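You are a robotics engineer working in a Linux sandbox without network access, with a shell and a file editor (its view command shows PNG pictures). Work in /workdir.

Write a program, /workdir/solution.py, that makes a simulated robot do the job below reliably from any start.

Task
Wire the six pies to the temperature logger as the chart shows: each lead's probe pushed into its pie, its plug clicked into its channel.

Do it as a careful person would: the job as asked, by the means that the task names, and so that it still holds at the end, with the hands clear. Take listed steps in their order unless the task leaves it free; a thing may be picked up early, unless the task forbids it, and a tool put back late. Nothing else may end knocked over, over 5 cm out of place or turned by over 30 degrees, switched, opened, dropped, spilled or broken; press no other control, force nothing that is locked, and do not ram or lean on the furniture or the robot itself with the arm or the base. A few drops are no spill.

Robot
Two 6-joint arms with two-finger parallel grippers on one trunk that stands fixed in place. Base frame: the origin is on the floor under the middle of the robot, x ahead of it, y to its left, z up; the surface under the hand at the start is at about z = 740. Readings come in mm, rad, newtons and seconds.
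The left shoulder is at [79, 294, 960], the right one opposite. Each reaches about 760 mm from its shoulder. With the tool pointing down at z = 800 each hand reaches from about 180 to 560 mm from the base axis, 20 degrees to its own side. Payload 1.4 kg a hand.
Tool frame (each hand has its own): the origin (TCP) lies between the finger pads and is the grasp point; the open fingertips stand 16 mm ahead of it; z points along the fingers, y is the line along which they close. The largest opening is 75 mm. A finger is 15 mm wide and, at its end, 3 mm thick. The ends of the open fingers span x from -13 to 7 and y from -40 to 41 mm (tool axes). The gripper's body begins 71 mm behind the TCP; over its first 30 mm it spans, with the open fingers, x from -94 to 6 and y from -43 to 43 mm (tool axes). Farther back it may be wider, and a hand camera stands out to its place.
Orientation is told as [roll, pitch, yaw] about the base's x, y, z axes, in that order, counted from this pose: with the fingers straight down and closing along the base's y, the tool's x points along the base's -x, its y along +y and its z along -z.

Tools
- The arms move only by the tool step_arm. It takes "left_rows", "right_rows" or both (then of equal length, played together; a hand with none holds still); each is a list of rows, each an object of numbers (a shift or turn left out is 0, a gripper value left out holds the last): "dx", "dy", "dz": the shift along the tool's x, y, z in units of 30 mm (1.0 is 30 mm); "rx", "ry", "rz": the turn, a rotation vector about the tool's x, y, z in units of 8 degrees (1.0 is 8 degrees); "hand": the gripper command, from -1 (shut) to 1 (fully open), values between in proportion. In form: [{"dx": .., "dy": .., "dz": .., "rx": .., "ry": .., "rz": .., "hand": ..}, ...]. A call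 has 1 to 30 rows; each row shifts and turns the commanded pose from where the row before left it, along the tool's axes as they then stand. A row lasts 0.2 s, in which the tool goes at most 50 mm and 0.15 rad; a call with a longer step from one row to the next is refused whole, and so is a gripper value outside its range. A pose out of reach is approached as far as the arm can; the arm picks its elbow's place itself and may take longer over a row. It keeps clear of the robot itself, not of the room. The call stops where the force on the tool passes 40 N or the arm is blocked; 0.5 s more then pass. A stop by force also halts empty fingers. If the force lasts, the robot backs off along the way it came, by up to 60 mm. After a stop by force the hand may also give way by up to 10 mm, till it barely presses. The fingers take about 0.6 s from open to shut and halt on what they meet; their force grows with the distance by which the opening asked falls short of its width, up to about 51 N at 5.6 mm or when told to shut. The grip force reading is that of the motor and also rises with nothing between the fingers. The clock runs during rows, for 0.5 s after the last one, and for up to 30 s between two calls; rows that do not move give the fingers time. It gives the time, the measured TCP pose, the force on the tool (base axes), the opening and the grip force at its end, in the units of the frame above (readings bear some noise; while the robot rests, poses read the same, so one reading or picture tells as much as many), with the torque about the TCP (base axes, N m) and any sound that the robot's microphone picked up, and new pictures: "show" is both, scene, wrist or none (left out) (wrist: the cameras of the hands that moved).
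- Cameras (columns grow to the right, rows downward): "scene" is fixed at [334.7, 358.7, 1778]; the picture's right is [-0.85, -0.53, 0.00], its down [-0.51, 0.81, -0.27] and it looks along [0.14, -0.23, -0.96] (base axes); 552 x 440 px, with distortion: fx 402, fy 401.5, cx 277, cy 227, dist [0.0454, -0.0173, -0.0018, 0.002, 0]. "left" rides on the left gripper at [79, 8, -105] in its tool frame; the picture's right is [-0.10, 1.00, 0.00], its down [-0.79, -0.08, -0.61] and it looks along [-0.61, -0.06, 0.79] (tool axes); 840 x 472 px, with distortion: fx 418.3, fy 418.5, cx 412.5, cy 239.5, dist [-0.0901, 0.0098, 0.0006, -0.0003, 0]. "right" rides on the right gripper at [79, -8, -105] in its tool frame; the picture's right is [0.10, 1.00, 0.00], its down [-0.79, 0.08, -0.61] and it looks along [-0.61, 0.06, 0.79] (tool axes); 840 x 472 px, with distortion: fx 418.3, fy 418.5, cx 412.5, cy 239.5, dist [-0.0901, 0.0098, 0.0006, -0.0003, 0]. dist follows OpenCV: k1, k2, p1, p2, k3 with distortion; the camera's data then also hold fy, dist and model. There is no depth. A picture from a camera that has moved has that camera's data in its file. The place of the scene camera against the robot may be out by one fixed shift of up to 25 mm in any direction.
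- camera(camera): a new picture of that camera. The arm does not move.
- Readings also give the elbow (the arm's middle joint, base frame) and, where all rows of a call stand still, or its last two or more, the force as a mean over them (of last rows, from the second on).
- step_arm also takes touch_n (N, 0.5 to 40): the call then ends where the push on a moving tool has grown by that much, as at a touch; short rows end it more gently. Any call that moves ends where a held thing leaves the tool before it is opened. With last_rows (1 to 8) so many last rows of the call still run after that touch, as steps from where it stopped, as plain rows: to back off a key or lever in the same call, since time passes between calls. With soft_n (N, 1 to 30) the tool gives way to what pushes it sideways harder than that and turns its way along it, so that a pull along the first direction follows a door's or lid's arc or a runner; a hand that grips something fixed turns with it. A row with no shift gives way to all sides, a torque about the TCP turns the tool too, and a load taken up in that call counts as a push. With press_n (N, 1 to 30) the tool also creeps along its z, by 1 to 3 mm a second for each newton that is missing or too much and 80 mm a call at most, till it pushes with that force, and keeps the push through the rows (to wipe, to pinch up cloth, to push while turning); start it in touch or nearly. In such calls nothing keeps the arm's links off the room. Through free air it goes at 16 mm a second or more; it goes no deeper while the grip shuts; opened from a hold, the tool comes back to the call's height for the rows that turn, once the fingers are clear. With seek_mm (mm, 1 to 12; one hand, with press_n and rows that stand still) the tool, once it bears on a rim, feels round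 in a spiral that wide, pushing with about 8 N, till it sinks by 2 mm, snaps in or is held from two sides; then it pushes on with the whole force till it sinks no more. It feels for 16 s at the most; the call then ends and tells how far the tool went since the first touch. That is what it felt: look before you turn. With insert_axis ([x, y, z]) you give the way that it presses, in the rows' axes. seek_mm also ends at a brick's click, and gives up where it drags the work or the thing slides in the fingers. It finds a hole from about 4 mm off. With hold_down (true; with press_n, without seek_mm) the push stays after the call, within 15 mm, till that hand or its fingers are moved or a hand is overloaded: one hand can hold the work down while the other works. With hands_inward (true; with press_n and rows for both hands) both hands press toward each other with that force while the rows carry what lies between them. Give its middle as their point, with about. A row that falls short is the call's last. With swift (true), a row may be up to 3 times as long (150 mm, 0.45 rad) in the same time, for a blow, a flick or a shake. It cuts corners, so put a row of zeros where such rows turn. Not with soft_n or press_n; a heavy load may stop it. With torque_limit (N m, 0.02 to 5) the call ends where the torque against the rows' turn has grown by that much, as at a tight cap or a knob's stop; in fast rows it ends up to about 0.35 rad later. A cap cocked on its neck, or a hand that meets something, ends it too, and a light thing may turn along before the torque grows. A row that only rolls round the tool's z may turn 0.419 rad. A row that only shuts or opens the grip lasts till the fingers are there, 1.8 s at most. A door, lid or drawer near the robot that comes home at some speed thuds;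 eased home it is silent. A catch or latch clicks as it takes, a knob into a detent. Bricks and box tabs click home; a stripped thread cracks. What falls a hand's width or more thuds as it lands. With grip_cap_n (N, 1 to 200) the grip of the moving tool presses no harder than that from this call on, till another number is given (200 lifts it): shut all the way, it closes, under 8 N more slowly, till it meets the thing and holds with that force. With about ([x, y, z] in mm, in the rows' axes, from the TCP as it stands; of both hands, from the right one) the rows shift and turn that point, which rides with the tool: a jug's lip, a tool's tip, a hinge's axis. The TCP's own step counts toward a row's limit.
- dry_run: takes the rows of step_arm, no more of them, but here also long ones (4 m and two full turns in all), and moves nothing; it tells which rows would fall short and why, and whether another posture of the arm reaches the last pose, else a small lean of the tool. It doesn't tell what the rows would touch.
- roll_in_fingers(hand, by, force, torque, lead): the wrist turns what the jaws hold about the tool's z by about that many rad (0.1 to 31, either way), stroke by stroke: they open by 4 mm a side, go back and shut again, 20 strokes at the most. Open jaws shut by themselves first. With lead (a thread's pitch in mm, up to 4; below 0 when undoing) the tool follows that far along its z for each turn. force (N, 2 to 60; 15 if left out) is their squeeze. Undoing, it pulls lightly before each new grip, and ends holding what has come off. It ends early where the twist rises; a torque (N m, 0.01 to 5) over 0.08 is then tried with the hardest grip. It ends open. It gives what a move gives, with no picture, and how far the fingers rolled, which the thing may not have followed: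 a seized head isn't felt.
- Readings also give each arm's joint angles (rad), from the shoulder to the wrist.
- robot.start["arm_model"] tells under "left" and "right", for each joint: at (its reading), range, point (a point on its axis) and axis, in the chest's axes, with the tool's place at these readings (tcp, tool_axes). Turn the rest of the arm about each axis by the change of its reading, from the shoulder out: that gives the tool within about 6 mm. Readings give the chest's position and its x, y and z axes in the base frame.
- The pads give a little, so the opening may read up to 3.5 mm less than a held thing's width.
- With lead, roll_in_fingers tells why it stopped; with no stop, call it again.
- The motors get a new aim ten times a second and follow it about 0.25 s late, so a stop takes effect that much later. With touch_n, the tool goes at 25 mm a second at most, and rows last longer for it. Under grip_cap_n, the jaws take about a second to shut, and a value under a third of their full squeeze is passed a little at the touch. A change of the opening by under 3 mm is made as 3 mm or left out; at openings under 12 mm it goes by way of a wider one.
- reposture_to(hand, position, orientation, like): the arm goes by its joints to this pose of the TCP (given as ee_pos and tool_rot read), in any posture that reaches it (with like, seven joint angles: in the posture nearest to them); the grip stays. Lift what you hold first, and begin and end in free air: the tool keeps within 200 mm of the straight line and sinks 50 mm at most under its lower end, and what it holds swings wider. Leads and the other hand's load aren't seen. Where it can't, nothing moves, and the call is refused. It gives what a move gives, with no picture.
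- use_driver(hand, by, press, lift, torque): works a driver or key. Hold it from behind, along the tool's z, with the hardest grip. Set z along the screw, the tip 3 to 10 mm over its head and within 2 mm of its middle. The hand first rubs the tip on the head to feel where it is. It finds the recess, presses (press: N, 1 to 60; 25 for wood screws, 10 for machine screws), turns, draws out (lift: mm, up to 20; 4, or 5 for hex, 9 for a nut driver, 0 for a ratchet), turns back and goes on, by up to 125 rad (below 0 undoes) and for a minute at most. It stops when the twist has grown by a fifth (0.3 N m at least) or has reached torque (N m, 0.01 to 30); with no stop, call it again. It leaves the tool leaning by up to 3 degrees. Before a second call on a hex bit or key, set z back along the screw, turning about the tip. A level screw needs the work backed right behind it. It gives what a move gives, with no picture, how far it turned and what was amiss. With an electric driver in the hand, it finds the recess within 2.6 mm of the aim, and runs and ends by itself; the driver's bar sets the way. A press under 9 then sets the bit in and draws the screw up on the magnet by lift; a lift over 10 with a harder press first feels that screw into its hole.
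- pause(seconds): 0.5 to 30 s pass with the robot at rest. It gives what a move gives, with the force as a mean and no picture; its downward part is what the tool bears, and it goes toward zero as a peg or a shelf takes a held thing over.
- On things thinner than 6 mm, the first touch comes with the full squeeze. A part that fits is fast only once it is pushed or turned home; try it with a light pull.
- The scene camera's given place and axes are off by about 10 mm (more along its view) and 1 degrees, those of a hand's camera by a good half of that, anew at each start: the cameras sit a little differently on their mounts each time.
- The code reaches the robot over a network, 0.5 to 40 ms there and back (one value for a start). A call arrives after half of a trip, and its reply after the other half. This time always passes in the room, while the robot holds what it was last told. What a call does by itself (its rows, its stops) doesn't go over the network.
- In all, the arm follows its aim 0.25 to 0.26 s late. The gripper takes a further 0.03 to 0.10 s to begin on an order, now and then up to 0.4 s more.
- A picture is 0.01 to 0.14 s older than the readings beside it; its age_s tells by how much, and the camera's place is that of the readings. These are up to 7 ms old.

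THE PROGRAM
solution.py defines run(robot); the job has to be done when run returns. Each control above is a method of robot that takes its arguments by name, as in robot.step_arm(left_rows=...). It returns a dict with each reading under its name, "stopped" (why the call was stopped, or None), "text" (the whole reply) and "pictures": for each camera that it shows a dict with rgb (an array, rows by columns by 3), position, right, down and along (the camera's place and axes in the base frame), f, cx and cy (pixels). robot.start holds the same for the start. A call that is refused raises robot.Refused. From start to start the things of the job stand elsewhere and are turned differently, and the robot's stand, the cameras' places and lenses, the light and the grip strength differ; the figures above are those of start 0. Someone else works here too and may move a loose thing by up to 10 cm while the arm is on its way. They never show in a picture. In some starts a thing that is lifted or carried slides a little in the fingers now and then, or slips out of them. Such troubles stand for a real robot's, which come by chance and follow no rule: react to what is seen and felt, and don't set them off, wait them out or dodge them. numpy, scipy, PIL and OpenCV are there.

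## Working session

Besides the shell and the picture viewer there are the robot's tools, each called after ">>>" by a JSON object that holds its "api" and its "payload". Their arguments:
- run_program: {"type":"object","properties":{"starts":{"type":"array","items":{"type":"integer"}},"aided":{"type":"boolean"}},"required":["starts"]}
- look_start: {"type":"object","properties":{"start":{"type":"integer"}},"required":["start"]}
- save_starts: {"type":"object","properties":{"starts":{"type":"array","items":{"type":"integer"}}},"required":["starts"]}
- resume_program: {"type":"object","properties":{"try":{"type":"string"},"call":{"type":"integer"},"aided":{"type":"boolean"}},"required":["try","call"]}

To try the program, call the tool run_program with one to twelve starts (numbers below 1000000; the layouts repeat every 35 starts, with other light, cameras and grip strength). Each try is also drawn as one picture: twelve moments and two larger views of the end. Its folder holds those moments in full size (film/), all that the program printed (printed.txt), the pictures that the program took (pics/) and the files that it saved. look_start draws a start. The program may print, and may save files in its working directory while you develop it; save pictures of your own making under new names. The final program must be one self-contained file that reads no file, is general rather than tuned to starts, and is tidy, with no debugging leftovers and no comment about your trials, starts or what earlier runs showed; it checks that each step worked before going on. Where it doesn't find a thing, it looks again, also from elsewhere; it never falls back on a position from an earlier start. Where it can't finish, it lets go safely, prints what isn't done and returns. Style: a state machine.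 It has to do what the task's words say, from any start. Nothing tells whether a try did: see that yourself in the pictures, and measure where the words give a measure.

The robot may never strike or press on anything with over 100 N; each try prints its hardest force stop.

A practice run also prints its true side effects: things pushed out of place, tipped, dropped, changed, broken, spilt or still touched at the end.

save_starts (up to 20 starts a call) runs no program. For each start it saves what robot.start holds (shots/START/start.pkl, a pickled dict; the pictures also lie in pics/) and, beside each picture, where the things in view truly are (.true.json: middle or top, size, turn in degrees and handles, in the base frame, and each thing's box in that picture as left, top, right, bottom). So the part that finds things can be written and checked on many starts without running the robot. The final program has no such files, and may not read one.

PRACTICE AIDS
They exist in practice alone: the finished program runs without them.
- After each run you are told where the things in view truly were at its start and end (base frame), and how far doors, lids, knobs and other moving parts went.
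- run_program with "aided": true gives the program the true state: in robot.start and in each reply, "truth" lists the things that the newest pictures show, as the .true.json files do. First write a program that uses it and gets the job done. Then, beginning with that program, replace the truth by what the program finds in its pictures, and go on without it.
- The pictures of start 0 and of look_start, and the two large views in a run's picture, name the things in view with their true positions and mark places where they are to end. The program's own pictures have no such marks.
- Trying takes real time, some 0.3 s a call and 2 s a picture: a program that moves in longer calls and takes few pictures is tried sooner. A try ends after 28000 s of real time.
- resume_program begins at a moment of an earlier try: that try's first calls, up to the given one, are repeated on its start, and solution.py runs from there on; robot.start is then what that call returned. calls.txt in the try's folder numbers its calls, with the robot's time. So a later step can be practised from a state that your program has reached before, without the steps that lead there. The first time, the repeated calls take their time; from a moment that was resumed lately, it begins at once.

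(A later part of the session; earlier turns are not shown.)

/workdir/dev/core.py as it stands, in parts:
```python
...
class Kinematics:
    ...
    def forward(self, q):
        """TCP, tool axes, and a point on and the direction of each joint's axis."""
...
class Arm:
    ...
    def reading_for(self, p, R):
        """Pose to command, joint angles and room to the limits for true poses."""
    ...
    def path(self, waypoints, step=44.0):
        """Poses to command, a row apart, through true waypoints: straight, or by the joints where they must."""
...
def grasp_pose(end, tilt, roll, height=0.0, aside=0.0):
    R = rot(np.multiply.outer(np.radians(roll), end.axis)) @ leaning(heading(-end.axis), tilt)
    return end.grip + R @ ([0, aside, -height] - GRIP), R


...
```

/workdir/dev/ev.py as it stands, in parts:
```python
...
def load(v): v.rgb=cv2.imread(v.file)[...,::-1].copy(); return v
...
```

View /workdir/tmp/m.png

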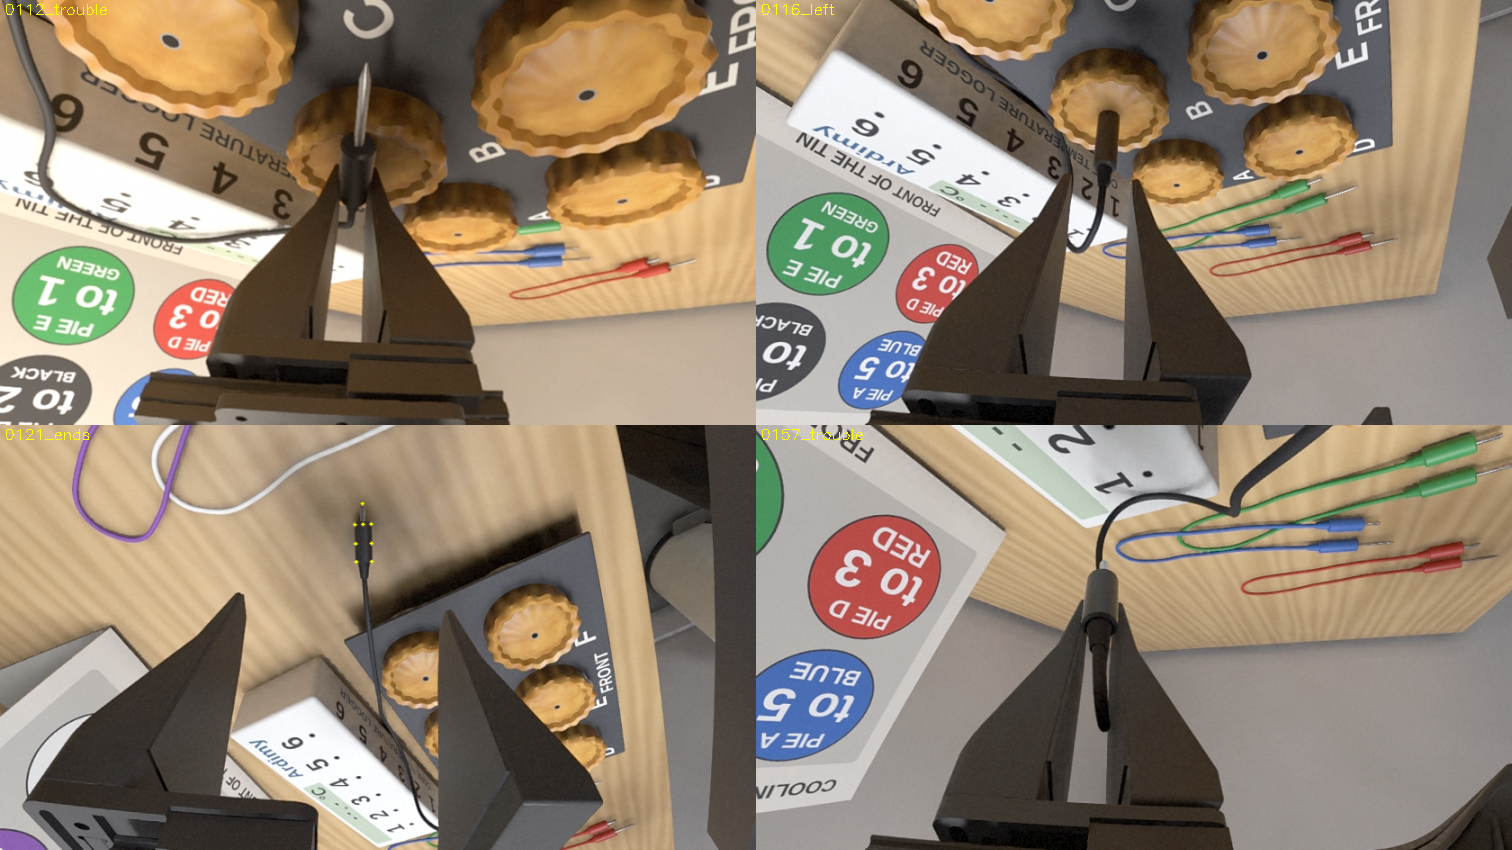

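View /workdir/tmp/n.png

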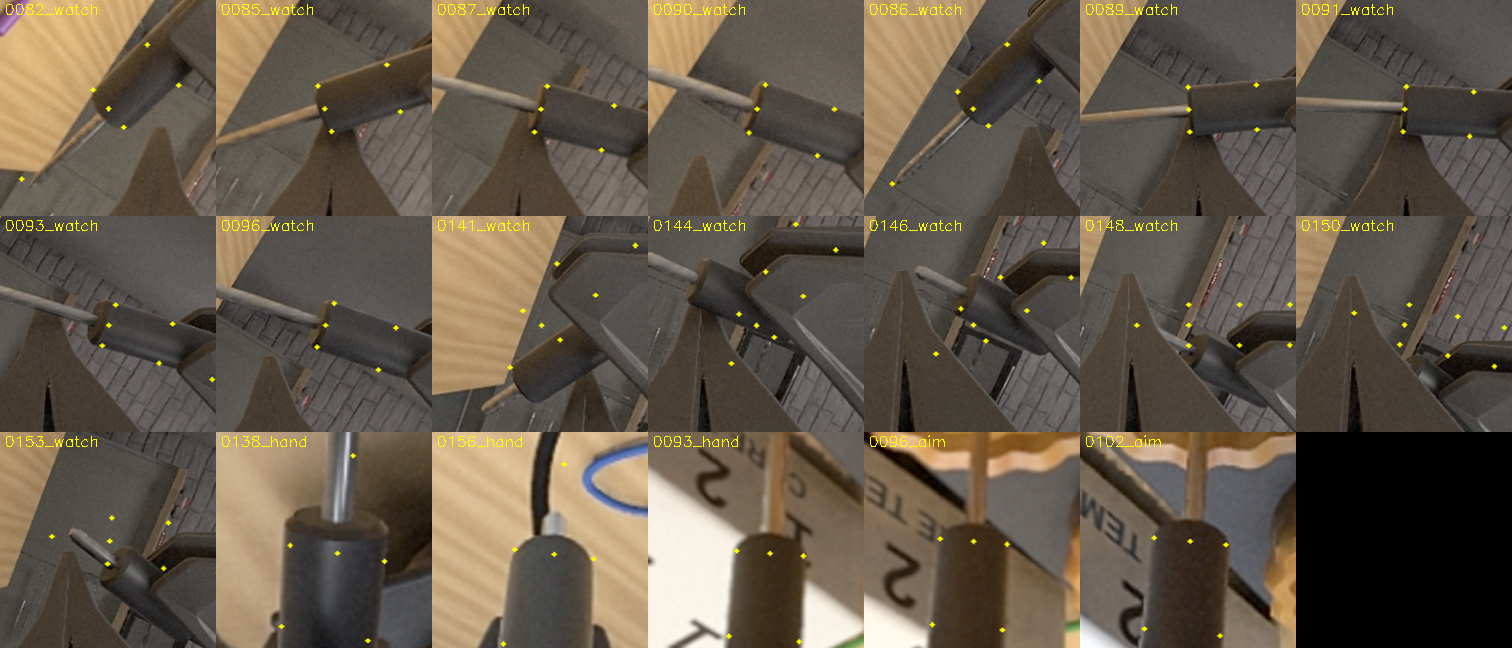

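```bash
cd /workdir; cut -c1-220 runs/021_start2/log.txt | grep -v "^.*nudge" | sed -n 4,75p;  cut -c1-200 runs/021_start3/log.txt | grep -v "^.*nudge" | sed -n 4,90p
```

```text
[70 68] ends green | probe [306.9 205.4 745.9] -23 q0.84 s1.16 l0.38 f1.00 True | plug [289.  171.9 745.9] -23 q0.79 s1.07 l0.33 f1.00 False
[72 70] ends green | probe [307.2 206.  745.9] -23 q0.83 s1.27 l0.43 f1.00 True | plug [289.3 172.6 745.9] -23 q0.85 s1.21 l0.59 f1.00 True
[72 70] STATE green_plug_approach cpu5 [281.0, 175.0, 746.0] 90
[72 70] grasp plan 0.0 0.0 gap 15 room 0.41
[74 71] refit [0.1 0.7 0. ] -23.4 q0.91 seen1.00
[74 71] STATE green_plug_pick cpu5
[74 71] landing [18.5  7.5] [13.5  4.5]
[76 72] refit [0.6 0.2 0. ] -23.6 q0.90 seen0.99
[80 75] refit [-1.5 -0.9  0. ] -23.8 q0.88 seen0.98
[80 75] at table [ 0.3 -1.9  0. ] table 739.4
[81 76] gripped 10.6
[83 78] in hand [-1.8 -0.3 12.1] [100.    0.4  -1.2] q0.82 seen0.81 w10.3 needle 0.00
[83 78] STATE green_plug_swing cpu5
[83 78] swings [0.8, 0.9, 1.0, 1.0, 1.0, 1.0, 1.0, 1.0, 1.0, 1.0, 1.0, 1.0, 1.0] 30 42
[83 78] meeting [ 30. 190.  25.  30.] room 0.21
[86 84] watch [-1.4 -0.1  9.9] swing 89.3 q0.95 seen1.00 w10.3
[89 88] watch [-1.7 -0.  11.1] swing 80.7 q0.95 seen1.00 w11.2
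[89 88] aim 56 lead [9. 0.] lever -2.3 slid [-0.2  0.1  1.2] [-1.4  0.2  2.1] 5.8
[91 90] watch [-0.7 -0.1 10.5] swing 45.8 q0.87 seen1.00 w11.2
[91 90] aim 46 lead [16.   6.2] lever -2.0 slid [0.7 0.  0.6] [-0.9  0.7  2.7] 5.7
[93 91] watch [-1.2 -0.1 10.8] swing 23.3 q0.76 seen1.00 w11.2
[93 91] aim 30 lead [16.  12.2] lever 6.4 slid [0.2 0.1 0.9] [-1.1  0.   1.7] 5.0
[96 94] watch [-0.7 -0.1  9.8] swing 23.0 q0.69 seen1.00 w10.3
[97 99] STATE green_plug_hover cpu5
[97 99] stance yaw -14 merit 0.90
[99 100] in hand [-1.6 -0.3 13.2] [38.1  0.1 92.5] q0.81 seen0.77 w10.3 needle 0.00
[99 100] STATE green_plug_enter cpu6
[102 103] in hand [-1.4 -0.2 12.1] [39.9  0.1 91.7] q0.81 seen0.77 w10.3 needle 0.00
[102 103] holes 6 {6: [0.6, -1.2], 7: [0.5, -1.3], 8: [0.4, -1.5], 9: [0.3, -1.7], 10: [0.2, -2.0], 11: [0.1, -2.4]}
[104 105] touch [ 1.2 -1.  -1.9] [ 0.7 -0.7  1. ]
[105 107] stir 5.3 [ 0.8  1.8 -3.3] [ 2.8 -1.8  3.9]
[106 108] sink 5.6 [-0.8  0.6  4.7]
[106 108] STATE green_plug_push cpu6
[107 110] press 8 [-0.1  0.4 -3.9] [0.2 0.5 5.8] None False
[108 111] press 12 [-0.7  0.9 -6.1] [-3.1  1.2  9. ] None False
[109 112] press 16 [-1.   1.1 -8.4] [-1.1  0.4 13.3] None False
[110 113] press 20 [ -1.    2.  -11.7] [-1.6  0.5 21. ] None True
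[111 114] press 10.0 [ -0.6   0.1 -10.6] [-1.1 -0.2 12.5] None True
[112 115] press 4 [ -0.1  -0.3 -10.1] [0.1 0.2 5. ] None True
[113 116] press 0 [ 0.2 -0.5 -9.7] [ 0.  -0.5 -0.3] None True
[113 116] STATE green_plug_release cpu6
[117 120] STATE choose cpu6 [414.0, 58.0, 807.0] 1
[117 120] STATE green_probe_seek cpu6
[119 122] ends green | probe [316.2 210.3 745.9] -34 q0.85 s1.18 l0.52 f1.00 False
[121 124] ends green | probe [316.6 211.7 745.9] -34 q0.87 s1.28 l0.72 f1.00 False
[123 125] ends green | probe [315.2 210.7 745.9] -35 q0.71 s1.07 l0.54 f1.00 False
[125 127] ends green | probe [316.3 211.  745.9] -34 q0.85 s1.27 l0.70 f1.00 False
[127 129] ends green | probe [612.6 -13.9 745.9] -94 q0.36 s0.54 l0.26 f0.69 False
[129 132] ends green | probe [675.4 -34.  745.9] -31 q0.44 s0.70 l0.51 f0.69 False
[131 134] ends green | probe [315.8 211.7 745.9] -34 q0.77 s1.16 l0.61 f1.00 False
[133 136] ends green | probe [316.4 210.9 745.9] -34 q0.85 s1.25 l0.70 f1.00 False
[135 138] ends green | probe [314.7 212.  745.9] -34 q0.69 s0.96 l0.45 f1.00 False
[137 140] ends green | probe [315.7 211.6 745.9] -34 q0.85 s1.28 l0.74 f1.00 False
[139 142] ends green | probe [597.6 -18.3 745.9] -80 q0.53 s0.53 l0.18 f0.87 False
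[141 144] ends green | probe [603.9   9.4 745.9] -119 q0.38 s0.55 l0.12 f0.76 False
[143 147] ends green | probe [315.7 211.  745.9] -34 q0.74 s1.18 l0.74 f1.00 False
[145 149] ends green | probe [316.3 211.6 745.9] -35 q0.82 s1.22 l0.67 f1.00 False
[147 151] ends green
[149 154] ends green | probe [315.9 210.5 745.9] -34 q0.83 s1.16 l0.52 f1.00 False
[151 155] ends green | probe [316.7 211.8 745.9] -34 q0.84 s1.25 l0.68 f1.00 False
[151 155] TROUBLE the green probe is not found
[151 155] STATE green_probe_recover cpu12 [300.0, 219.0, 746.0] 90
[153 157] STATE green_probe_retreat cpu12
[162 166] STATE choose cpu12 [300.0, 219.0, 746.0] 90
[63 61] ends green | probe [306.  165.9 745.9] -13 q0.79 s1.13 l0.35 f1.00 True | plug [294.3 129.6 745.9] -13 q0.82 s1.10 l0.44 f1.00 False
[65 63] ends green | probe [307.5 167.  745.9] -13 q0.83 s1.27 l0.43 f1.00 True | plug [295.5 130.9 745.9] -13 q0.85 s1.21 l0.54 f1.00 True
[65 63] STATE green_plug_approach cpu4 [305.0, 128.0, 746.0] 90
[65 63] grasp plan 24.0 0.0 gap 4 room 0.44
[67 65] refit [-0.2 -0.4  0. ] -14.1 q0.89 seen1.00
[67 65] STATE green_plug_pick cpu5
[67 65] landing [18.5 18.5] [11. 11.]
[68 66] RESYNC left None [-25.5   4.1  33.9]
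[69 66] refit [ 1.2 -0.3  0. ] -13.9 q0.92 seen1.00
[74 72] refit [5.2 1.8 0. ] -9.0 q0.41 seen0.86
[74 72] at table [13.9  6.9 -3.9] table 783.4
[78 78] refit [ 1.6 -0.5  0. ] -12.8 q0.26 seen1.00
[78 78] at table [26.   4.7 -9.1] table 838.3
[82 85] refit [ 2.3 -0.4  0. ] -14.4 q0.30 seen0.99
[82 85] at table [ 33.3  15.  -12. ] table 903.2
[83 86] gripped 0.0
[83 86] TROUBLE the fingers did not close on the green plug alone
[83 86] STATE green_plug_recover cpu5 [305.0, 128.0, 746.0] 90
[85 88] STATE green_plug_retreat cpu5
[88 91] RESYNC left None [-124.9 -210.8  111.9]
[92 94] MOVED logger [ 1.4  2.7 -0.1] [0, 1, 2, 3, 4, 5]
[93 96] STATE choose cpu5 [305.0, 128.0, 746.0] 90
[93 96] STATE green_plug_seek cpu5
[95 98] ends green | probe [307.2 165.9 745.9] -13 q0.80 s1.12 l0.32 f1.00 True | plug [295.4 129.7 745.9] -13 q0.82 s1.08 l0.41 f1.00 False
[97 99] ends green | probe [307.5 165.3 745.9] -13 q0.84 s1.31 l0.45 f1.00 True | plug [295.7 129.1 745.9] -13 q0.86 s1.27 l0.64 f1.00 False
[99 101] ends green | plug [292.6 129.9 745.9] -13 q0.79 s1.12 l0.53 f1.00 True | probe [304.2 166.1 745.9] -13 q0.77 s1.10 l0.34 f1.00 True
[101 103] ends green | probe [307.5 165.5 745.9] -13 q0.83 s1.29 l0.42 f1.00 True | plug [295.5 129.2 745.9] -13 q0.85 s1.23 l0.64 f1.00 False
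[103 105] ends green
[105 107] ends green | probe [303.7 166.3 745.9] -13 q0.74 s1.14 l0.26 f1.00 True | plug [292.8 129.8 745.9] -13 q0.74 s1.12 l0.53 f1.00 True
[107 108] ends green | probe [307.3 165.6 745.9] -13 q0.84 s1.31 l0.44 f1.00 True | plug [295.6 129.3 745.9] -14 q0.86 s1.26 l0.65 f1.00 False
[109 110] ends green | plug [294.5 129.8 745.9] -14 q0.70 s1.14 l0.57 f1.00 True | probe [305.9 165.9 745.9] -13 q0.66 s1.09 l0.18 f1.00 True
[111 111] ends green | plug [295.9 130.2 745.9] -13 q0.84 s1.24 l0.56 f1.00 True | probe [307.5 166.5 745.9] -13 q0.78 s1.24 l0.35 f1.00 True
[111 111] STATE green_plug_approach cpu8 [305.0, 128.0, 746.0] 90
[111 111] grasp plan 16.0 7.0 gap 6 room 0.49
[113 113] refit [0.1 0.2 0. ] -14.1 q0.93 seen1.00
[113 113] STATE green_plug_pick cpu9
[113 113] landing [18.5  7.5] [13.5  4.5]
[115 114] refit [2.  0.3 0. ] -14.7 q0.91 seen0.92
[119 117] refit [ 0.9 -1.1  0. ] -14.5 q0.92 seen0.92
[119 117] at table [-1.2 -1.5  3. ] table 740.7
[120 118] gripped 10.5
[122 120] in hand [-1.1 -0.2 13.4] [ 95.2   0.9 -30.5] q0.87 seen0.80 w10.3 needle 1.00
[122 120] STATE green_plug_swing cpu9
[122 120] swings [0.9, 0.9, 1.0, 1.0, 1.0, 1.0, 1.0, 1.0, 1.0, 1.0, 1.0, 1.0, 1.0] 30 42
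[122 120] meeting [-10. 190.  25.  30.] room 0.24
[125 126] watch [ 0.9 -0.3  8.3] swing 104.9 q0.95 seen1.00 w10.3
[128 129] watch [-1.4 -0.4  8.2] swing 95.1 q0.95 seen1.00 w11.2
[128 129] aim 73 lead [9. 0.] lever -0.4 slid [-2.3 -0.2 -0.1] [-0.6  0.3  1.8] 5.5
[130 131] watch [-1.3 -0.5  6.4] swing 54.2 q0.95 seen1.00 w11.2
[130 131] aim 60 lead [16.   4.7] lever 5.2 slid [-2.2 -0.2 -1.9] [0.1 0.3 1.1] 4.1
[132 133] watch [-2.9 -0.7  6.3] swing 30.4 q0.77 seen1.00 w11.2
[132 133] aim 30 lead [14.  5.] lever 5.5 slid [-3.8 -0.4 -2. ] [-0.5  0.7  0.6] 4.2
[135 135] watch [-0.6 -0.7  5. ] swing 31.6 q0.70 seen1.00 w10.3
[136 140] STATE green_plug_hover cpu10
[136 140] stance yaw -30 merit 1.00
[138 142] in hand [-2.3 -0.3 15. ] [50.6 -0.7 86.2] q0.80 seen0.79 w10.3 needle 0.00
[138 142] match logger [-3.2 -4.4  0. ] 0.74 here 0.66
[138 142] MOVED logger [-1.6 -4.1  0.1] [0]
[138 142] STATE green_plug_enter cpu10
[141 144] in hand [-2.4 -0.3 15.1] [50.8 -0.9 86.1] q0.82 seen0.79 w10.3 needle 0.29
[141 144] holes 6 {6: [1.0, -0.4], 7: [0.8, -0.7], 8: [0.5, -0.9], 9: [0.2, -1.3], 10: [-0.1, -1.5], 11: [-0.3, -1.8]}
[143 146] touch [ 0.7 -0.1 -1.2] [0.1 0.5 1.2]
[144 149] stir 4.3 [ 0.8 -0.4 -3.2] [ 2.1 -1.1  2.1]
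[145 150] sink 7.1 [ 0.3 -0.7  2.8]
[145 150] STATE green_plug_push cpu10
[146 151] press 8 [-0.4 -0.1 -4.5] [ 1.5 -1.1  6. ] None False
[147 152] press 12 [-1.5  0.5 -8.2] [ 1.6 -0.8  9.4] None False
[148 153] press 16 [ -2.6   0.5 -13.1] [ 0.2 -1.3 17.9] None True
[149 155] press 4 [-0.2 -0.5 -9.3] [1.  0.7 8.2] None True
[150 156] press 0 [ 0.7 -0.2 -7.9] [-1.2  0.1  2.1] None True
[150 156] STATE green_plug_release cpu10
[154 159] STATE choose cpu10 [471.0, 58.0, 807.0] 1
```

```bash
cd /workdir; sed -n 64,90p runs/021_start3/trace.txt | cut -c1-420; grep -n nudge runs/021_start3/log.txt | head -8; sed -n 66,72p runs/021_start3/calls.txt | cut -c1-300
```

```text
64 62.9 step_arm {'left_rows': 3} [283.9, 131.3, 894.0] F[-3.6, 2.3, -0.8] w74.8 g0.1
65 62.9 camera {'camera': 'left'}
66 64.9 step_arm {'left_rows': 6} [277.7, 121.1, 808.5] F[0.6, -0.8, 2.2] w33.8 g0.1
67 64.9 camera {'camera': 'left'}
68 66.3 step_arm {'left_rows': 3} [278.7, 120.6, 804.6] F[0.1, -0.2, 0.2] w21.8 g0.1
69 66.3 camera {'camera': 'left'}
70 67.0 step_arm {'left_rows': 6} [278.7, 120.6, 804.6] F[-0.7, 0.4, 1.6] w21.8 g0.1
71 68.2 step_arm {'left_rows': 7} [277.5, 120.2, 803.8] F[-0.7, 0.0, 0.7] w21.8 g0.0
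72 69.5 step_arm {'left_rows': 7} [277.8, 121.7, 803.9] F[-0.2, 0.7, -0.5] w21.8 g0.1
73 71.6 step_arm {'left_rows': 9} [278.3, 120.0, 804.9] F[0.0, -0.3, 1.9] w21.8 g0.0
74 71.6 camera {'camera': 'left'}
75 73.0 step_arm {'left_rows': 4} [232.8, 125.5, 867.1] F[0.1, -0.1, -0.7] w21.8 g0.2
76 75.5 step_arm {'left_rows': 10} [236.0, 125.2, 865.5] F[1.5, -1.0, 0.8] w21.8 g0.0
77 78.1 step_arm {'left_rows': 10} [237.4, 127.1, 862.2] F[-0.8, -0.6, -0.1] w21.8 g0.0
78 78.1 camera {'camera': 'left'}
79 79.7 step_arm {'left_rows': 5} [181.2, 116.2, 938.4] F[0.6, -1.2, 1.4] w21.8 g0.0
80 82.4 step_arm {'left_rows': 11} [180.9, 115.5, 933.4] F[0.0, -1.4, -0.1] w21.8 g0.0
81 85.1 step_arm {'left_rows': 11} [181.6, 116.3, 929.0] F[-0.4, 1.9, -1.0] w21.8 g0.2
82 85.1 camera {'camera': 'left'}
83 86.3 step_arm {'left_rows': 1, 'grip_cap_n': 200} [181.8, 116.4, 929.0] F[-0.2, -0.3, 0.8] w0.0 g44.9
84 86.3 camera {'camera': 'left'}
85 87.5 step_arm {'left_rows': 3} [154.3, 81.7, 1004.1] F[1.0, 2.3, -1.9] w0.0 g45.1
86 88.6 step_arm {'left_rows': 3} [126.9, 30.0, 1072.1] F[-0.4, 1.9, -1.4] w0.0 g45.2
87 89.7 step_arm {'left_rows': 2} [127.6, 29.2, 1073.4] F[-0.5, 0.5, -2.1] w22.1 g0.0
88 90.8 step_arm {'left_rows': 8, 'right_rows': 8} [159.5, 139.7, 1063.5] F[0.8, -3.8, 4.1] w22.1 g0.0 [274.7, -356.9, 950.0] F[-1.5, 0.9, -0.7] w0.0 g44.9
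89 93.0 step_arm {'right_rows': 8} [271.6, -47.0, 980.5] F[-3.3, -3.5, -3.3] w0.0 g45.5
90 93.0 camera {'camera': 'right'}
13:[70 67] nudge left asked 47.3 left [ 28.9  -5.6 -37. ] F [-0.7  0.4  1.6]
14:[71 68] nudge left asked 53.1 left [ 32.4  -5.8 -41.7] F [-0.7  0.   0.7]
15:[72 70] nudge left asked 59.0 left [ 34.5  -7.8 -47.4] F [-0.2  0.7 -0.5]
16:[73 72] nudge left asked 63.0 left [ 35.5  -6.6 -51.9] F [ 0.  -0.3  1.9]
19:[75 73] nudge left asked 16.4 left [ 32.4   3.4 -59.7] F [ 0.1 -0.1 -0.7]
20:[76 76] nudge left asked 73.0 left [ 31.6   3.6 -62.7] F [ 1.5 -1.   0.8]
21:[77 78] nudge left asked 74.3 left [ 31.9   1.7 -63.4] F [-0.8 -0.6 -0.1]
24:[79 80] nudge left asked 28.7 left [ 25.8  18.8 -74.4] F [ 0.6 -1.2  1.4]
66 64.9 s step_arm
67 64.9 s camera
68 66.3 s step_arm
69 66.3 s camera
70 67.0 s step_arm
71 68.2 s step_arm
72 69.5 s step_arm
```

```bash
cd /workdir; cut -c1-330 runs/020_start1/log.txt | sed -n '1,8p;22,35p'; cat > dev/t28.py <<'E'
import sys; sys.path.insert(0,'dev')
from ev import *
H.log=print
job=pickle.load(open(glob.glob('runs/021_start3/ck/67_green_plug_pick.pkl')[0],'rb')); arm=job.arm
np.set_printoptions(precision=2)
print(arm.q,arm.kin.low,arm.kin.high,arm.read_pose)
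for h in (50,14,0):
    r=arm.reading_for(*grasp_pose(job.end,*job.landing[0],h)); print(r[0],r[2],r[3],r[0]+r[1]@[79,0,-105], arm.kin.forward(r[2])[2].round().tolist())
E
python3 dev/t28.py
```

```text
[2 2] 0 0 760 360 mine 110.0 left hand would fall short: row 16, 17, 18, 19, 20, 21, 22, 23, 24 (row 16: the arm would meet the robot's body; short by 9.0 mm and 0.0 rad; no clear posture reaches the last pose from here)
[3 2] 0 0 760 300 mine 120.0 left hand would fall short: row 15, 16, 17, 18, 19, 20, 21, 22, 23, 24 (row 15: the arm would meet the robot's body; short by 6.0 mm and 0.0 rad; no clear posture reaches the last pose from here)
[4 2] 0 0 760 200 mine 110.0 left hand would fall short: row 17, 18, 19, 20, 21, 22, 23, 24 (row 17: the arm would meet the robot's body; short by 12.0 mm and 0.0 rad; no clear posture reaches the last pose from here)
[5 2] 0 0 760 100 mine 110.0 left hand would fall short: row 19, 20, 21, 22, 23, 24 (row 19: the arm would meet the robot's body; short by 12.0 mm and 0.0 rad; no clear posture reaches the last pose from here)
[6 2] 0 0 760 0 mine 110.0 left hand would fall short: row 19, 20, 21, 22, 23, 24 (row 19: the arm would meet the robot's body; short by 11.0 mm and 0.0 rad; no clear posture reaches the last pose from here)
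[7 2] 0 0 760 -100 mine 110.0 left hand would fall short: row 1, 19, 20, 21, 22, 23, 24 (row 1: joint 4 at its end (1 is at the shoulder); short by 27.0 mm and 0.0 rad; no clear posture reaches the last pose from here)
[8 2] 0 0 760 -200 mine 110.0 left hand would fall short: row 1, 2, 3, 4, 5, 6, 7, 8, 9, 10, 11, 12, 13, 17, 18, 19, 20, 21, 22, 23, 24 (row 1: joint 4 at its end (1 is at the shoulder); short by 126.0 mm and 0.0 rad; no clear posture reaches the last pose from here)
[9 2] 0 0 830 360 mine 110.0 left hand would fall short: row 18, 19, 20, 21, 22, 23, 24 (row 18: the arm would meet the robot's body; short by 4.0 mm and 0.0 rad; no clear posture reaches the last pose from here)
[23 2] 20 0 830 360 mine 110.0 left hand would fall short: row 16, 17, 18, 19, 20, 21, 22, 23, 24 (row 16: the arm would meet the robot's body; short by 13.0 mm and 0.0 rad; no clear posture reaches the last pose from here)
[24 2] 20 0 830 300 mine 110.0 left hand would fall short: row 11, 12, 13, 14, 15, 16, 17, 18, 19, 20, 21, 22, 23, 24 (row 11: the arm would meet the robot's body; short by 7.0 mm and 0.0 rad; no clear posture reaches the last pose from here)
[25 2] 20 0 830 200 mine 110.0 left hand would fall short: row 18, 19, 20, 21, 22, 23, 24 (row 18: the arm would meet the robot's body; short by 12.0 mm and 0.0 rad; no clear posture reaches the last pose from here)
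[26 2] 20 0 830 100 mine 110.0 left hand would fall short: row 18, 19, 20, 21, 22, 23, 24 (row 18: the arm would meet the robot's body; short by 11.0 mm and 0.0 rad; no clear posture reaches the last pose from here)
[27 2] 20 0 830 0 mine 110.0 left hand would fall short: row 18, 19, 20, 21, 22, 23, 24 (row 18: the arm would meet the robot's body; short by 11.0 mm and 0.0 rad; no clear posture reaches the last pose from here)
[28 2] 20 0 830 -100 mine 110.0 left hand would fall short: row 18, 19, 20, 21, 22, 23, 24 (row 18: the arm would meet the robot's body; short by 11.0 mm and 0.0 rad; no clear posture reaches the last pose from here)
[29 2] 20 0 830 -200 mine 110.0 left hand would fall short: row 1, 2, 3, 4, 5, 6, 7, 8, 9, 10, 11, 12, 13, 14, 15, 16, 17, 18, 19, 20, 21, 22, 23, 24 (row 1: joint 4 at its end (1 is at the shoulder); short by 66.0 mm and 0.052 rad; no clear posture reaches the last pose from here)
[30 2] 35 0 830 360 mine 110.0 left hand would fall short: row 10, 11, 12, 13, 14, 15, 16, 17, 18, 19, 20, 21, 22, 23, 24 (row 10: the arm would meet the robot's body; short by 5.0 mm and 0.0 rad; no clear posture reaches the last pose from here)
[31 2] 35 0 830 300 mine 160.0 left hand would fall short: row 10, 11, 12, 13, 14, 15, 16, 17, 18, 19, 20, 21, 22, 23, 24 (row 10: the arm would meet the robot's body; short by 6.0 mm and 0.0 rad; no clear posture reaches the last pose from here)
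[32 2] 35 0 830 200 mine 110.0 left hand would fall short: row 11, 12, 13, 14, 15, 16, 17, 18, 19, 20, 21, 22, 23, 24 (row 11: the arm would meet the robot's body; short by 12.0 mm and 0.0 rad; no clear posture reaches the last pose from here)
[33 2] 35 0 830 100 mine 110.0 left hand would fall short: row 17, 18, 19, 20, 21, 22, 23, 24 (row 17: the arm would meet the robot's body; short by 12.0 mm and 0.0 rad; no clear posture reaches the last pose from here)
[34 2] 35 0 830 0 mine 110.0 left hand would fall short: row 17, 18, 19, 20, 21, 22, 23, 24 (row 17: the arm would meet the robot's body; short by 12.0 mm and 0.0 rad; no clear posture reaches the last pose from here)
[35 2] 35 0 830 -100 mine 110.0 left hand would fall short: row 17, 18, 19, 20, 21, 22, 23, 24 (row 17: the arm would meet the robot's body; short by 12.0 mm and 0.0 rad; no clear posture reaches the last pose from here)
[36 2] 35 0 830 -200 mine 110.0 left hand would fall short: row 1, 2, 3, 4, 5, 6, 7, 8, 9, 10, 11, 12, 13, 14, 15, 16, 17, 18, 19, 20, 21, 22, 23, 24 (row 1: the arm can't take that pose from this posture; short by 29.0 mm and 0.035 rad; no clear posture reaches the last pose from here)
[0.72 0.08 2.51 0.13 1.74 0.48] [-2.58 -1.54  0.03 -1.54  0.03 -2.06] [3.02 2.06 3.05 1.54 3.11 2.06] (array([277.7, 121.1, 808.5]), array([[-0.89,  0.21,  0.41],
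       [ 0.17,  0.98, -0.13],
       [-0.43, -0.05, -0.9 ]]))
[290.94 119.93 804.94] [0.69 0.13 2.47 0.12 1.73 0.43] 0.4413680205496951 [178.27 148.98 866.01] [[60.0, 300.0, 919.0], [75.0, 287.0, 960.0], [102.0, 265.0, 1222.0], [239.0, 152.0, 1042.0], [290.0, 110.0, 990.0], [276.0, 129.0, 942.0]]
[304.22 116.48 770.66] [ 0.67  0.3   2.46 -0.03  1.72  0.41] 0.5083345499365322 [191.67 145.43 831.98] [[60.0, 300.0, 919.0], [76.0, 287.0, 960.0], [137.0, 239.0, 1212.0], [252.0, 148.0, 1007.0], [304.0, 107.0, 956.0], [290.0, 125.0, 908.0]]
[309.34 115.19 757.36] [ 0.66  0.36  2.45 -0.09  1.72  0.41] 0.534114004895267 [196.82 144.08 818.78] [[60.0, 300.0, 919.0], [76.0, 288.0, 960.0], [150.0, 230.0, 1207.0], [257.0, 147.0, 994.0], [309.0, 106.0, 943.0], [295.0, 124.0, 894.0]]
```

```bash
cd /workdir; cat > solution.py <<'E'
import sys; sys.path.insert(0,'/workdir/dev')
from core import *
import harness as H, time
def run(robot):
    job=H.load('021_start3/ck/67_green_plug_pick.pkl',robot); arm=job.arm; robot=job.rig.robot
    for tilt,roll in ((24,0),(16,0),(16,7),(20,0),(30,0),(24,7),(24,-7)):
        keep=arm.commanded
        poses=[arm.reading_for(*grasp_pose(job.end,tilt,roll,h))[:2] for h in (60,50,30,14,0,-10)]
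        rows=arm.rows(poses); arm.commanded=keep; t0=time.time()
        r=robot.dry_run(left_rows=rows)
        print(tilt,roll,round(time.time()-t0,2),list(r),r['text'][:230])
E
```

```text
(no output)
```

>>> {"api": "resume_program", "payload": {"try": "021_start3", "call": 67, "aided": true}}

```text
start 3: the program ran to its end; ended at 65 s after 7 calls; force stops 0; side effects: none; picture: runs/022_start3/film.png
truly, at the start (base frame, mm): red lead middle [463.0, 359.0, 743.0]; red probe middle [332.0, 412.0, 746.0], turned -104.0 degrees; red plug middle [342.0, 370.0, 746.0], turned -108.0 degrees; blue lead middle [519.0, 331.0, 744.0]; blue probe middle [382.0, 302.0, 746.0], turned -75.0 degrees; blue plug middle [423.0, 250.0, 746.0], turned -63.0 degrees; green lead middle [434.0, 129.0, 743.0]; green probe middle [308.0, 166.0, 746.0], turned -104.0 degrees; green plug middle [305.0, 128.0, 746.0], turned -104.0 degrees; black lead middle [551.0, -160.0, 743.0]; black probe middle [426.0, -209.0, 746.0], turned -60.0 degrees; black plug middle [451.0, -239.0, 746.0], turned -60.0 degrees; white lead middle [404.0, -294.0, 743.0]; white probe middle [270.0, -289.0, 746.0], turned -84.0 degrees; white plug middle [280.0, -326.0, 746.0], turned -84.0 degrees; purple lead middle [438.0, -464.0, 743.0]
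truly, at the end (base frame, mm): red lead middle [463.0, 359.0, 743.0]; blue lead middle [519.0, 331.0, 744.0]; blue probe middle [382.0, 302.0, 746.0], turned -75.0 degrees; blue plug middle [423.0, 250.0, 746.0], turned -63.0 degrees; green lead middle [434.0, 129.0, 743.0]; green probe middle [308.0, 166.0, 746.0], turned -104.0 degrees; green plug middle [305.0, 128.0, 746.0], turned -104.0 degrees; black lead middle [551.0, -160.0, 743.0]; black probe middle [426.0, -209.0, 746.0], turned -60.0 degrees; black plug middle [451.0, -239.0, 746.0], turned -60.0 degrees; white lead middle [404.0, -294.0, 743.0]; white probe middle [270.0, -289.0, 746.0], turned -84.0 degrees; white plug middle [280.0, -326.0, 746.0], turned -84.0 degrees; purple lead middle [438.0, -464.0, 743.0]; purple probe middle [305.0, -451.0, 746.0], turned -87.0 degrees; purple plug middle [312.0, -489.0, 746.0], turned -87.0 degrees
24 0 0.17 ['stopped', 'text', 'left hand would fall short', 'truth', 'pictures'] left hand would fall short: row 3, 4, 5, 6 (row 3: the arm would meet the robot's body; short by 12.0 mm and 0.0 rad; another posture of the arm reaches the last pose)
16 0 0.13 ['stopped', 'text', 'every row is in reach', 'truth', 'pictures'] every row is in reach
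16 7 0.11 ['stopped', 'text', 'every row is in reach', 'truth', 'pictures'] every row is in reach
20 0 0.11 ['stopped', 'text', 'every row is in reach', 'truth', 'pictures'] every row is in reach
30 0 0.15 ['stopped', 'text', 'left hand would fall short', 'truth', 'pictures'] left hand would fall short: row 1, 2, 3, 4, 5, 6 (row 1: the arm would meet the robot's body; short by 4.0 mm and 0.052 rad; another posture of the arm reaches the last pose)
24 7 0.16 ['stopped', 'text', 'left hand would fall short', 'truth', 'pictures'] left hand would fall short: row 3, 4, 5, 6 (row 3: the arm would meet the robot's body; short by 9.0 mm and 0.0 rad; another posture of the arm reaches the last pose)
24 -7 0.16 ['stopped', 'text', 'left hand would fall short', 'truth', 'pictures'] left hand would fall short: row 3, 4, 5, 6 (row 3: the arm would meet the robot's body; short by 18.0 mm and 0.0 rad; another posture of the arm reaches the last pose)
```

```bash
cd /workdir; sed -n 107,130p runs/021_start0/trace.txt | cut -c1-200; grep -n nudge runs/021_start0/log.txt | tail -3
```

```text
107 106.7 step_arm {'right_rows': 3} [463.7, 60.2, 848.0] F[-0.9, -0.5, 26.6] w10.2 g50.9
108 108.2 step_arm {'right_rows': 3} [480.1, 78.8, 810.4] F[3.0, 2.5, 0.4] w10.6 g50.7 stops so far: 1, the hardest at 109 N stopped in row 3 (right hand): the force on the tool passed its limit at 10
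109 109.7 step_arm {'right_rows': 5} [472.1, 67.3, 803.3] F[5.6, 6.3, 12.1] w10.6 g50.8 stops so far: 1, the hardest at 109 N
110 111.1 step_arm {'right_rows': 4} [471.0, 67.8, 805.5] F[2.5, 1.1, 4.7] w10.6 g50.9 stops so far: 1, the hardest at 109 N
111 112.2 step_arm {'right_rows': 3} [467.5, 64.2, 806.9] F[1.6, 1.4, 1.1] w10.6 g51.0 stops so far: 1, the hardest at 109 N
112 112.2 camera {'camera': 'right'}
113 113.2 step_arm {'right_rows': 2} [464.6, 61.4, 807.1] F[1.1, 0.6, 2.1] w10.6 g51.2 stops so far: 1, the hardest at 109 N
114 113.9 step_arm {'right_rows': 1, 'grip_cap_n': 200} [464.6, 61.4, 807.1] F[1.2, 0.4, 1.9] w10.6 g50.6 stops so far: 1, the hardest at 109 N
115 115.4 step_arm {'right_rows': 5} [453.3, 49.7, 829.6] F[1.3, 1.4, -0.2] w10.6 g50.8 stops so far: 1, the hardest at 109 N
116 116.5 step_arm {'right_rows': 2} [448.0, 42.4, 922.0] F[-6.6, -6.3, -2.8] w10.6 g50.9 stops so far: 1, the hardest at 109 N
117 118.8 step_arm {'right_rows': 12} [373.3, -150.5, 930.3] F[1.8, 0.6, 0.3] w10.6 g50.9 stops so far: 1, the hardest at 109 N
118 122.2 step_arm {'right_rows': 14} [391.8, -120.9, 814.5] F[-1.7, -0.8, -0.2] w10.6 g51.1 stops so far: 1, the hardest at 109 N
119 123.1 step_arm {'right_rows': 2} [388.4, -121.1, 814.1] F[0.8, -0.8, -0.9] w10.6 g51.9 stops so far: 1, the hardest at 109 N
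120 124.2 step_arm {'right_rows': 2} [388.4, -121.0, 814.8] F[0.7, -0.4, 0.4] w22.4 g0.0 heard: thud stops so far: 1, the hardest at 109 N
121 126.3 step_arm {'right_rows': 7} [367.6, -164.9, 930.1] F[7.2, 1.5, 0.9] w22.4 g0.1 heard: thud, thud stops so far: 1, the hardest at 109 N
122 127.2 step_arm {'right_rows': 2} [367.3, -164.8, 929.6] F[0.2, 0.7, -0.1] w22.4 g0.1 stops so far: 1, the hardest at 109 N
123 128.1 step_arm {'right_rows': 2} [367.3, -164.8, 929.6] F[1.5, 0.5, 0.9] w22.4 g0.1 stops so far: 1, the hardest at 109 N
124 130.0 step_arm {'left_rows': 6, 'right_rows': 6} [273.2, 341.4, 951.5] F[0.9, 0.1, -0.1] w0.0 g39.1 [253.6, -353.2, 951.0] F[-0.3, -1.2, 1.6] w22.4 g0.1 stops so far: 1, the hardest at 109 N
125 131.7 step_arm {'left_rows': 6} [380.6, 103.2, 975.0] F[3.9, -1.6, 2.1] w0.0 g39.2 stops so far: 1, the hardest at 109 N
126 131.7 camera {'camera': 'left'}
127 132.8 step_arm {'left_rows': 2} [448.7, 126.4, 958.9] F[5.9, -1.3, 1.6] w0.0 g39.3 stops so far: 1, the hardest at 109 N
128 132.8 camera {'camera': 'left'}
129 134.8 step_arm {'left_rows': 7} [275.4, 341.7, 951.2] F[2.7, -0.7, 1.5] w0.0 g39.2 stops so far: 1, the hardest at 109 N
130 136.4 step_arm {'right_rows': 5} [292.1, -157.2, 935.5] F[-4.2, -2.7, -1.9] w74.6 g0.0 stops so far: 1, the hardest at 109 N
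41:[98 95] nudge right asked 8.9 left [-0.9  1.4  0.1] F [1.4 1.3 1.5]
60:[115 115] nudge right asked 35.0 left [11.2 11.4 13.5] F [ 1.3  1.4 -0.2]
62:[118 122] nudge right asked 123.6 left [ 4.5  1.8 -1.2] F [-1.7 -0.8 -0.2]
```

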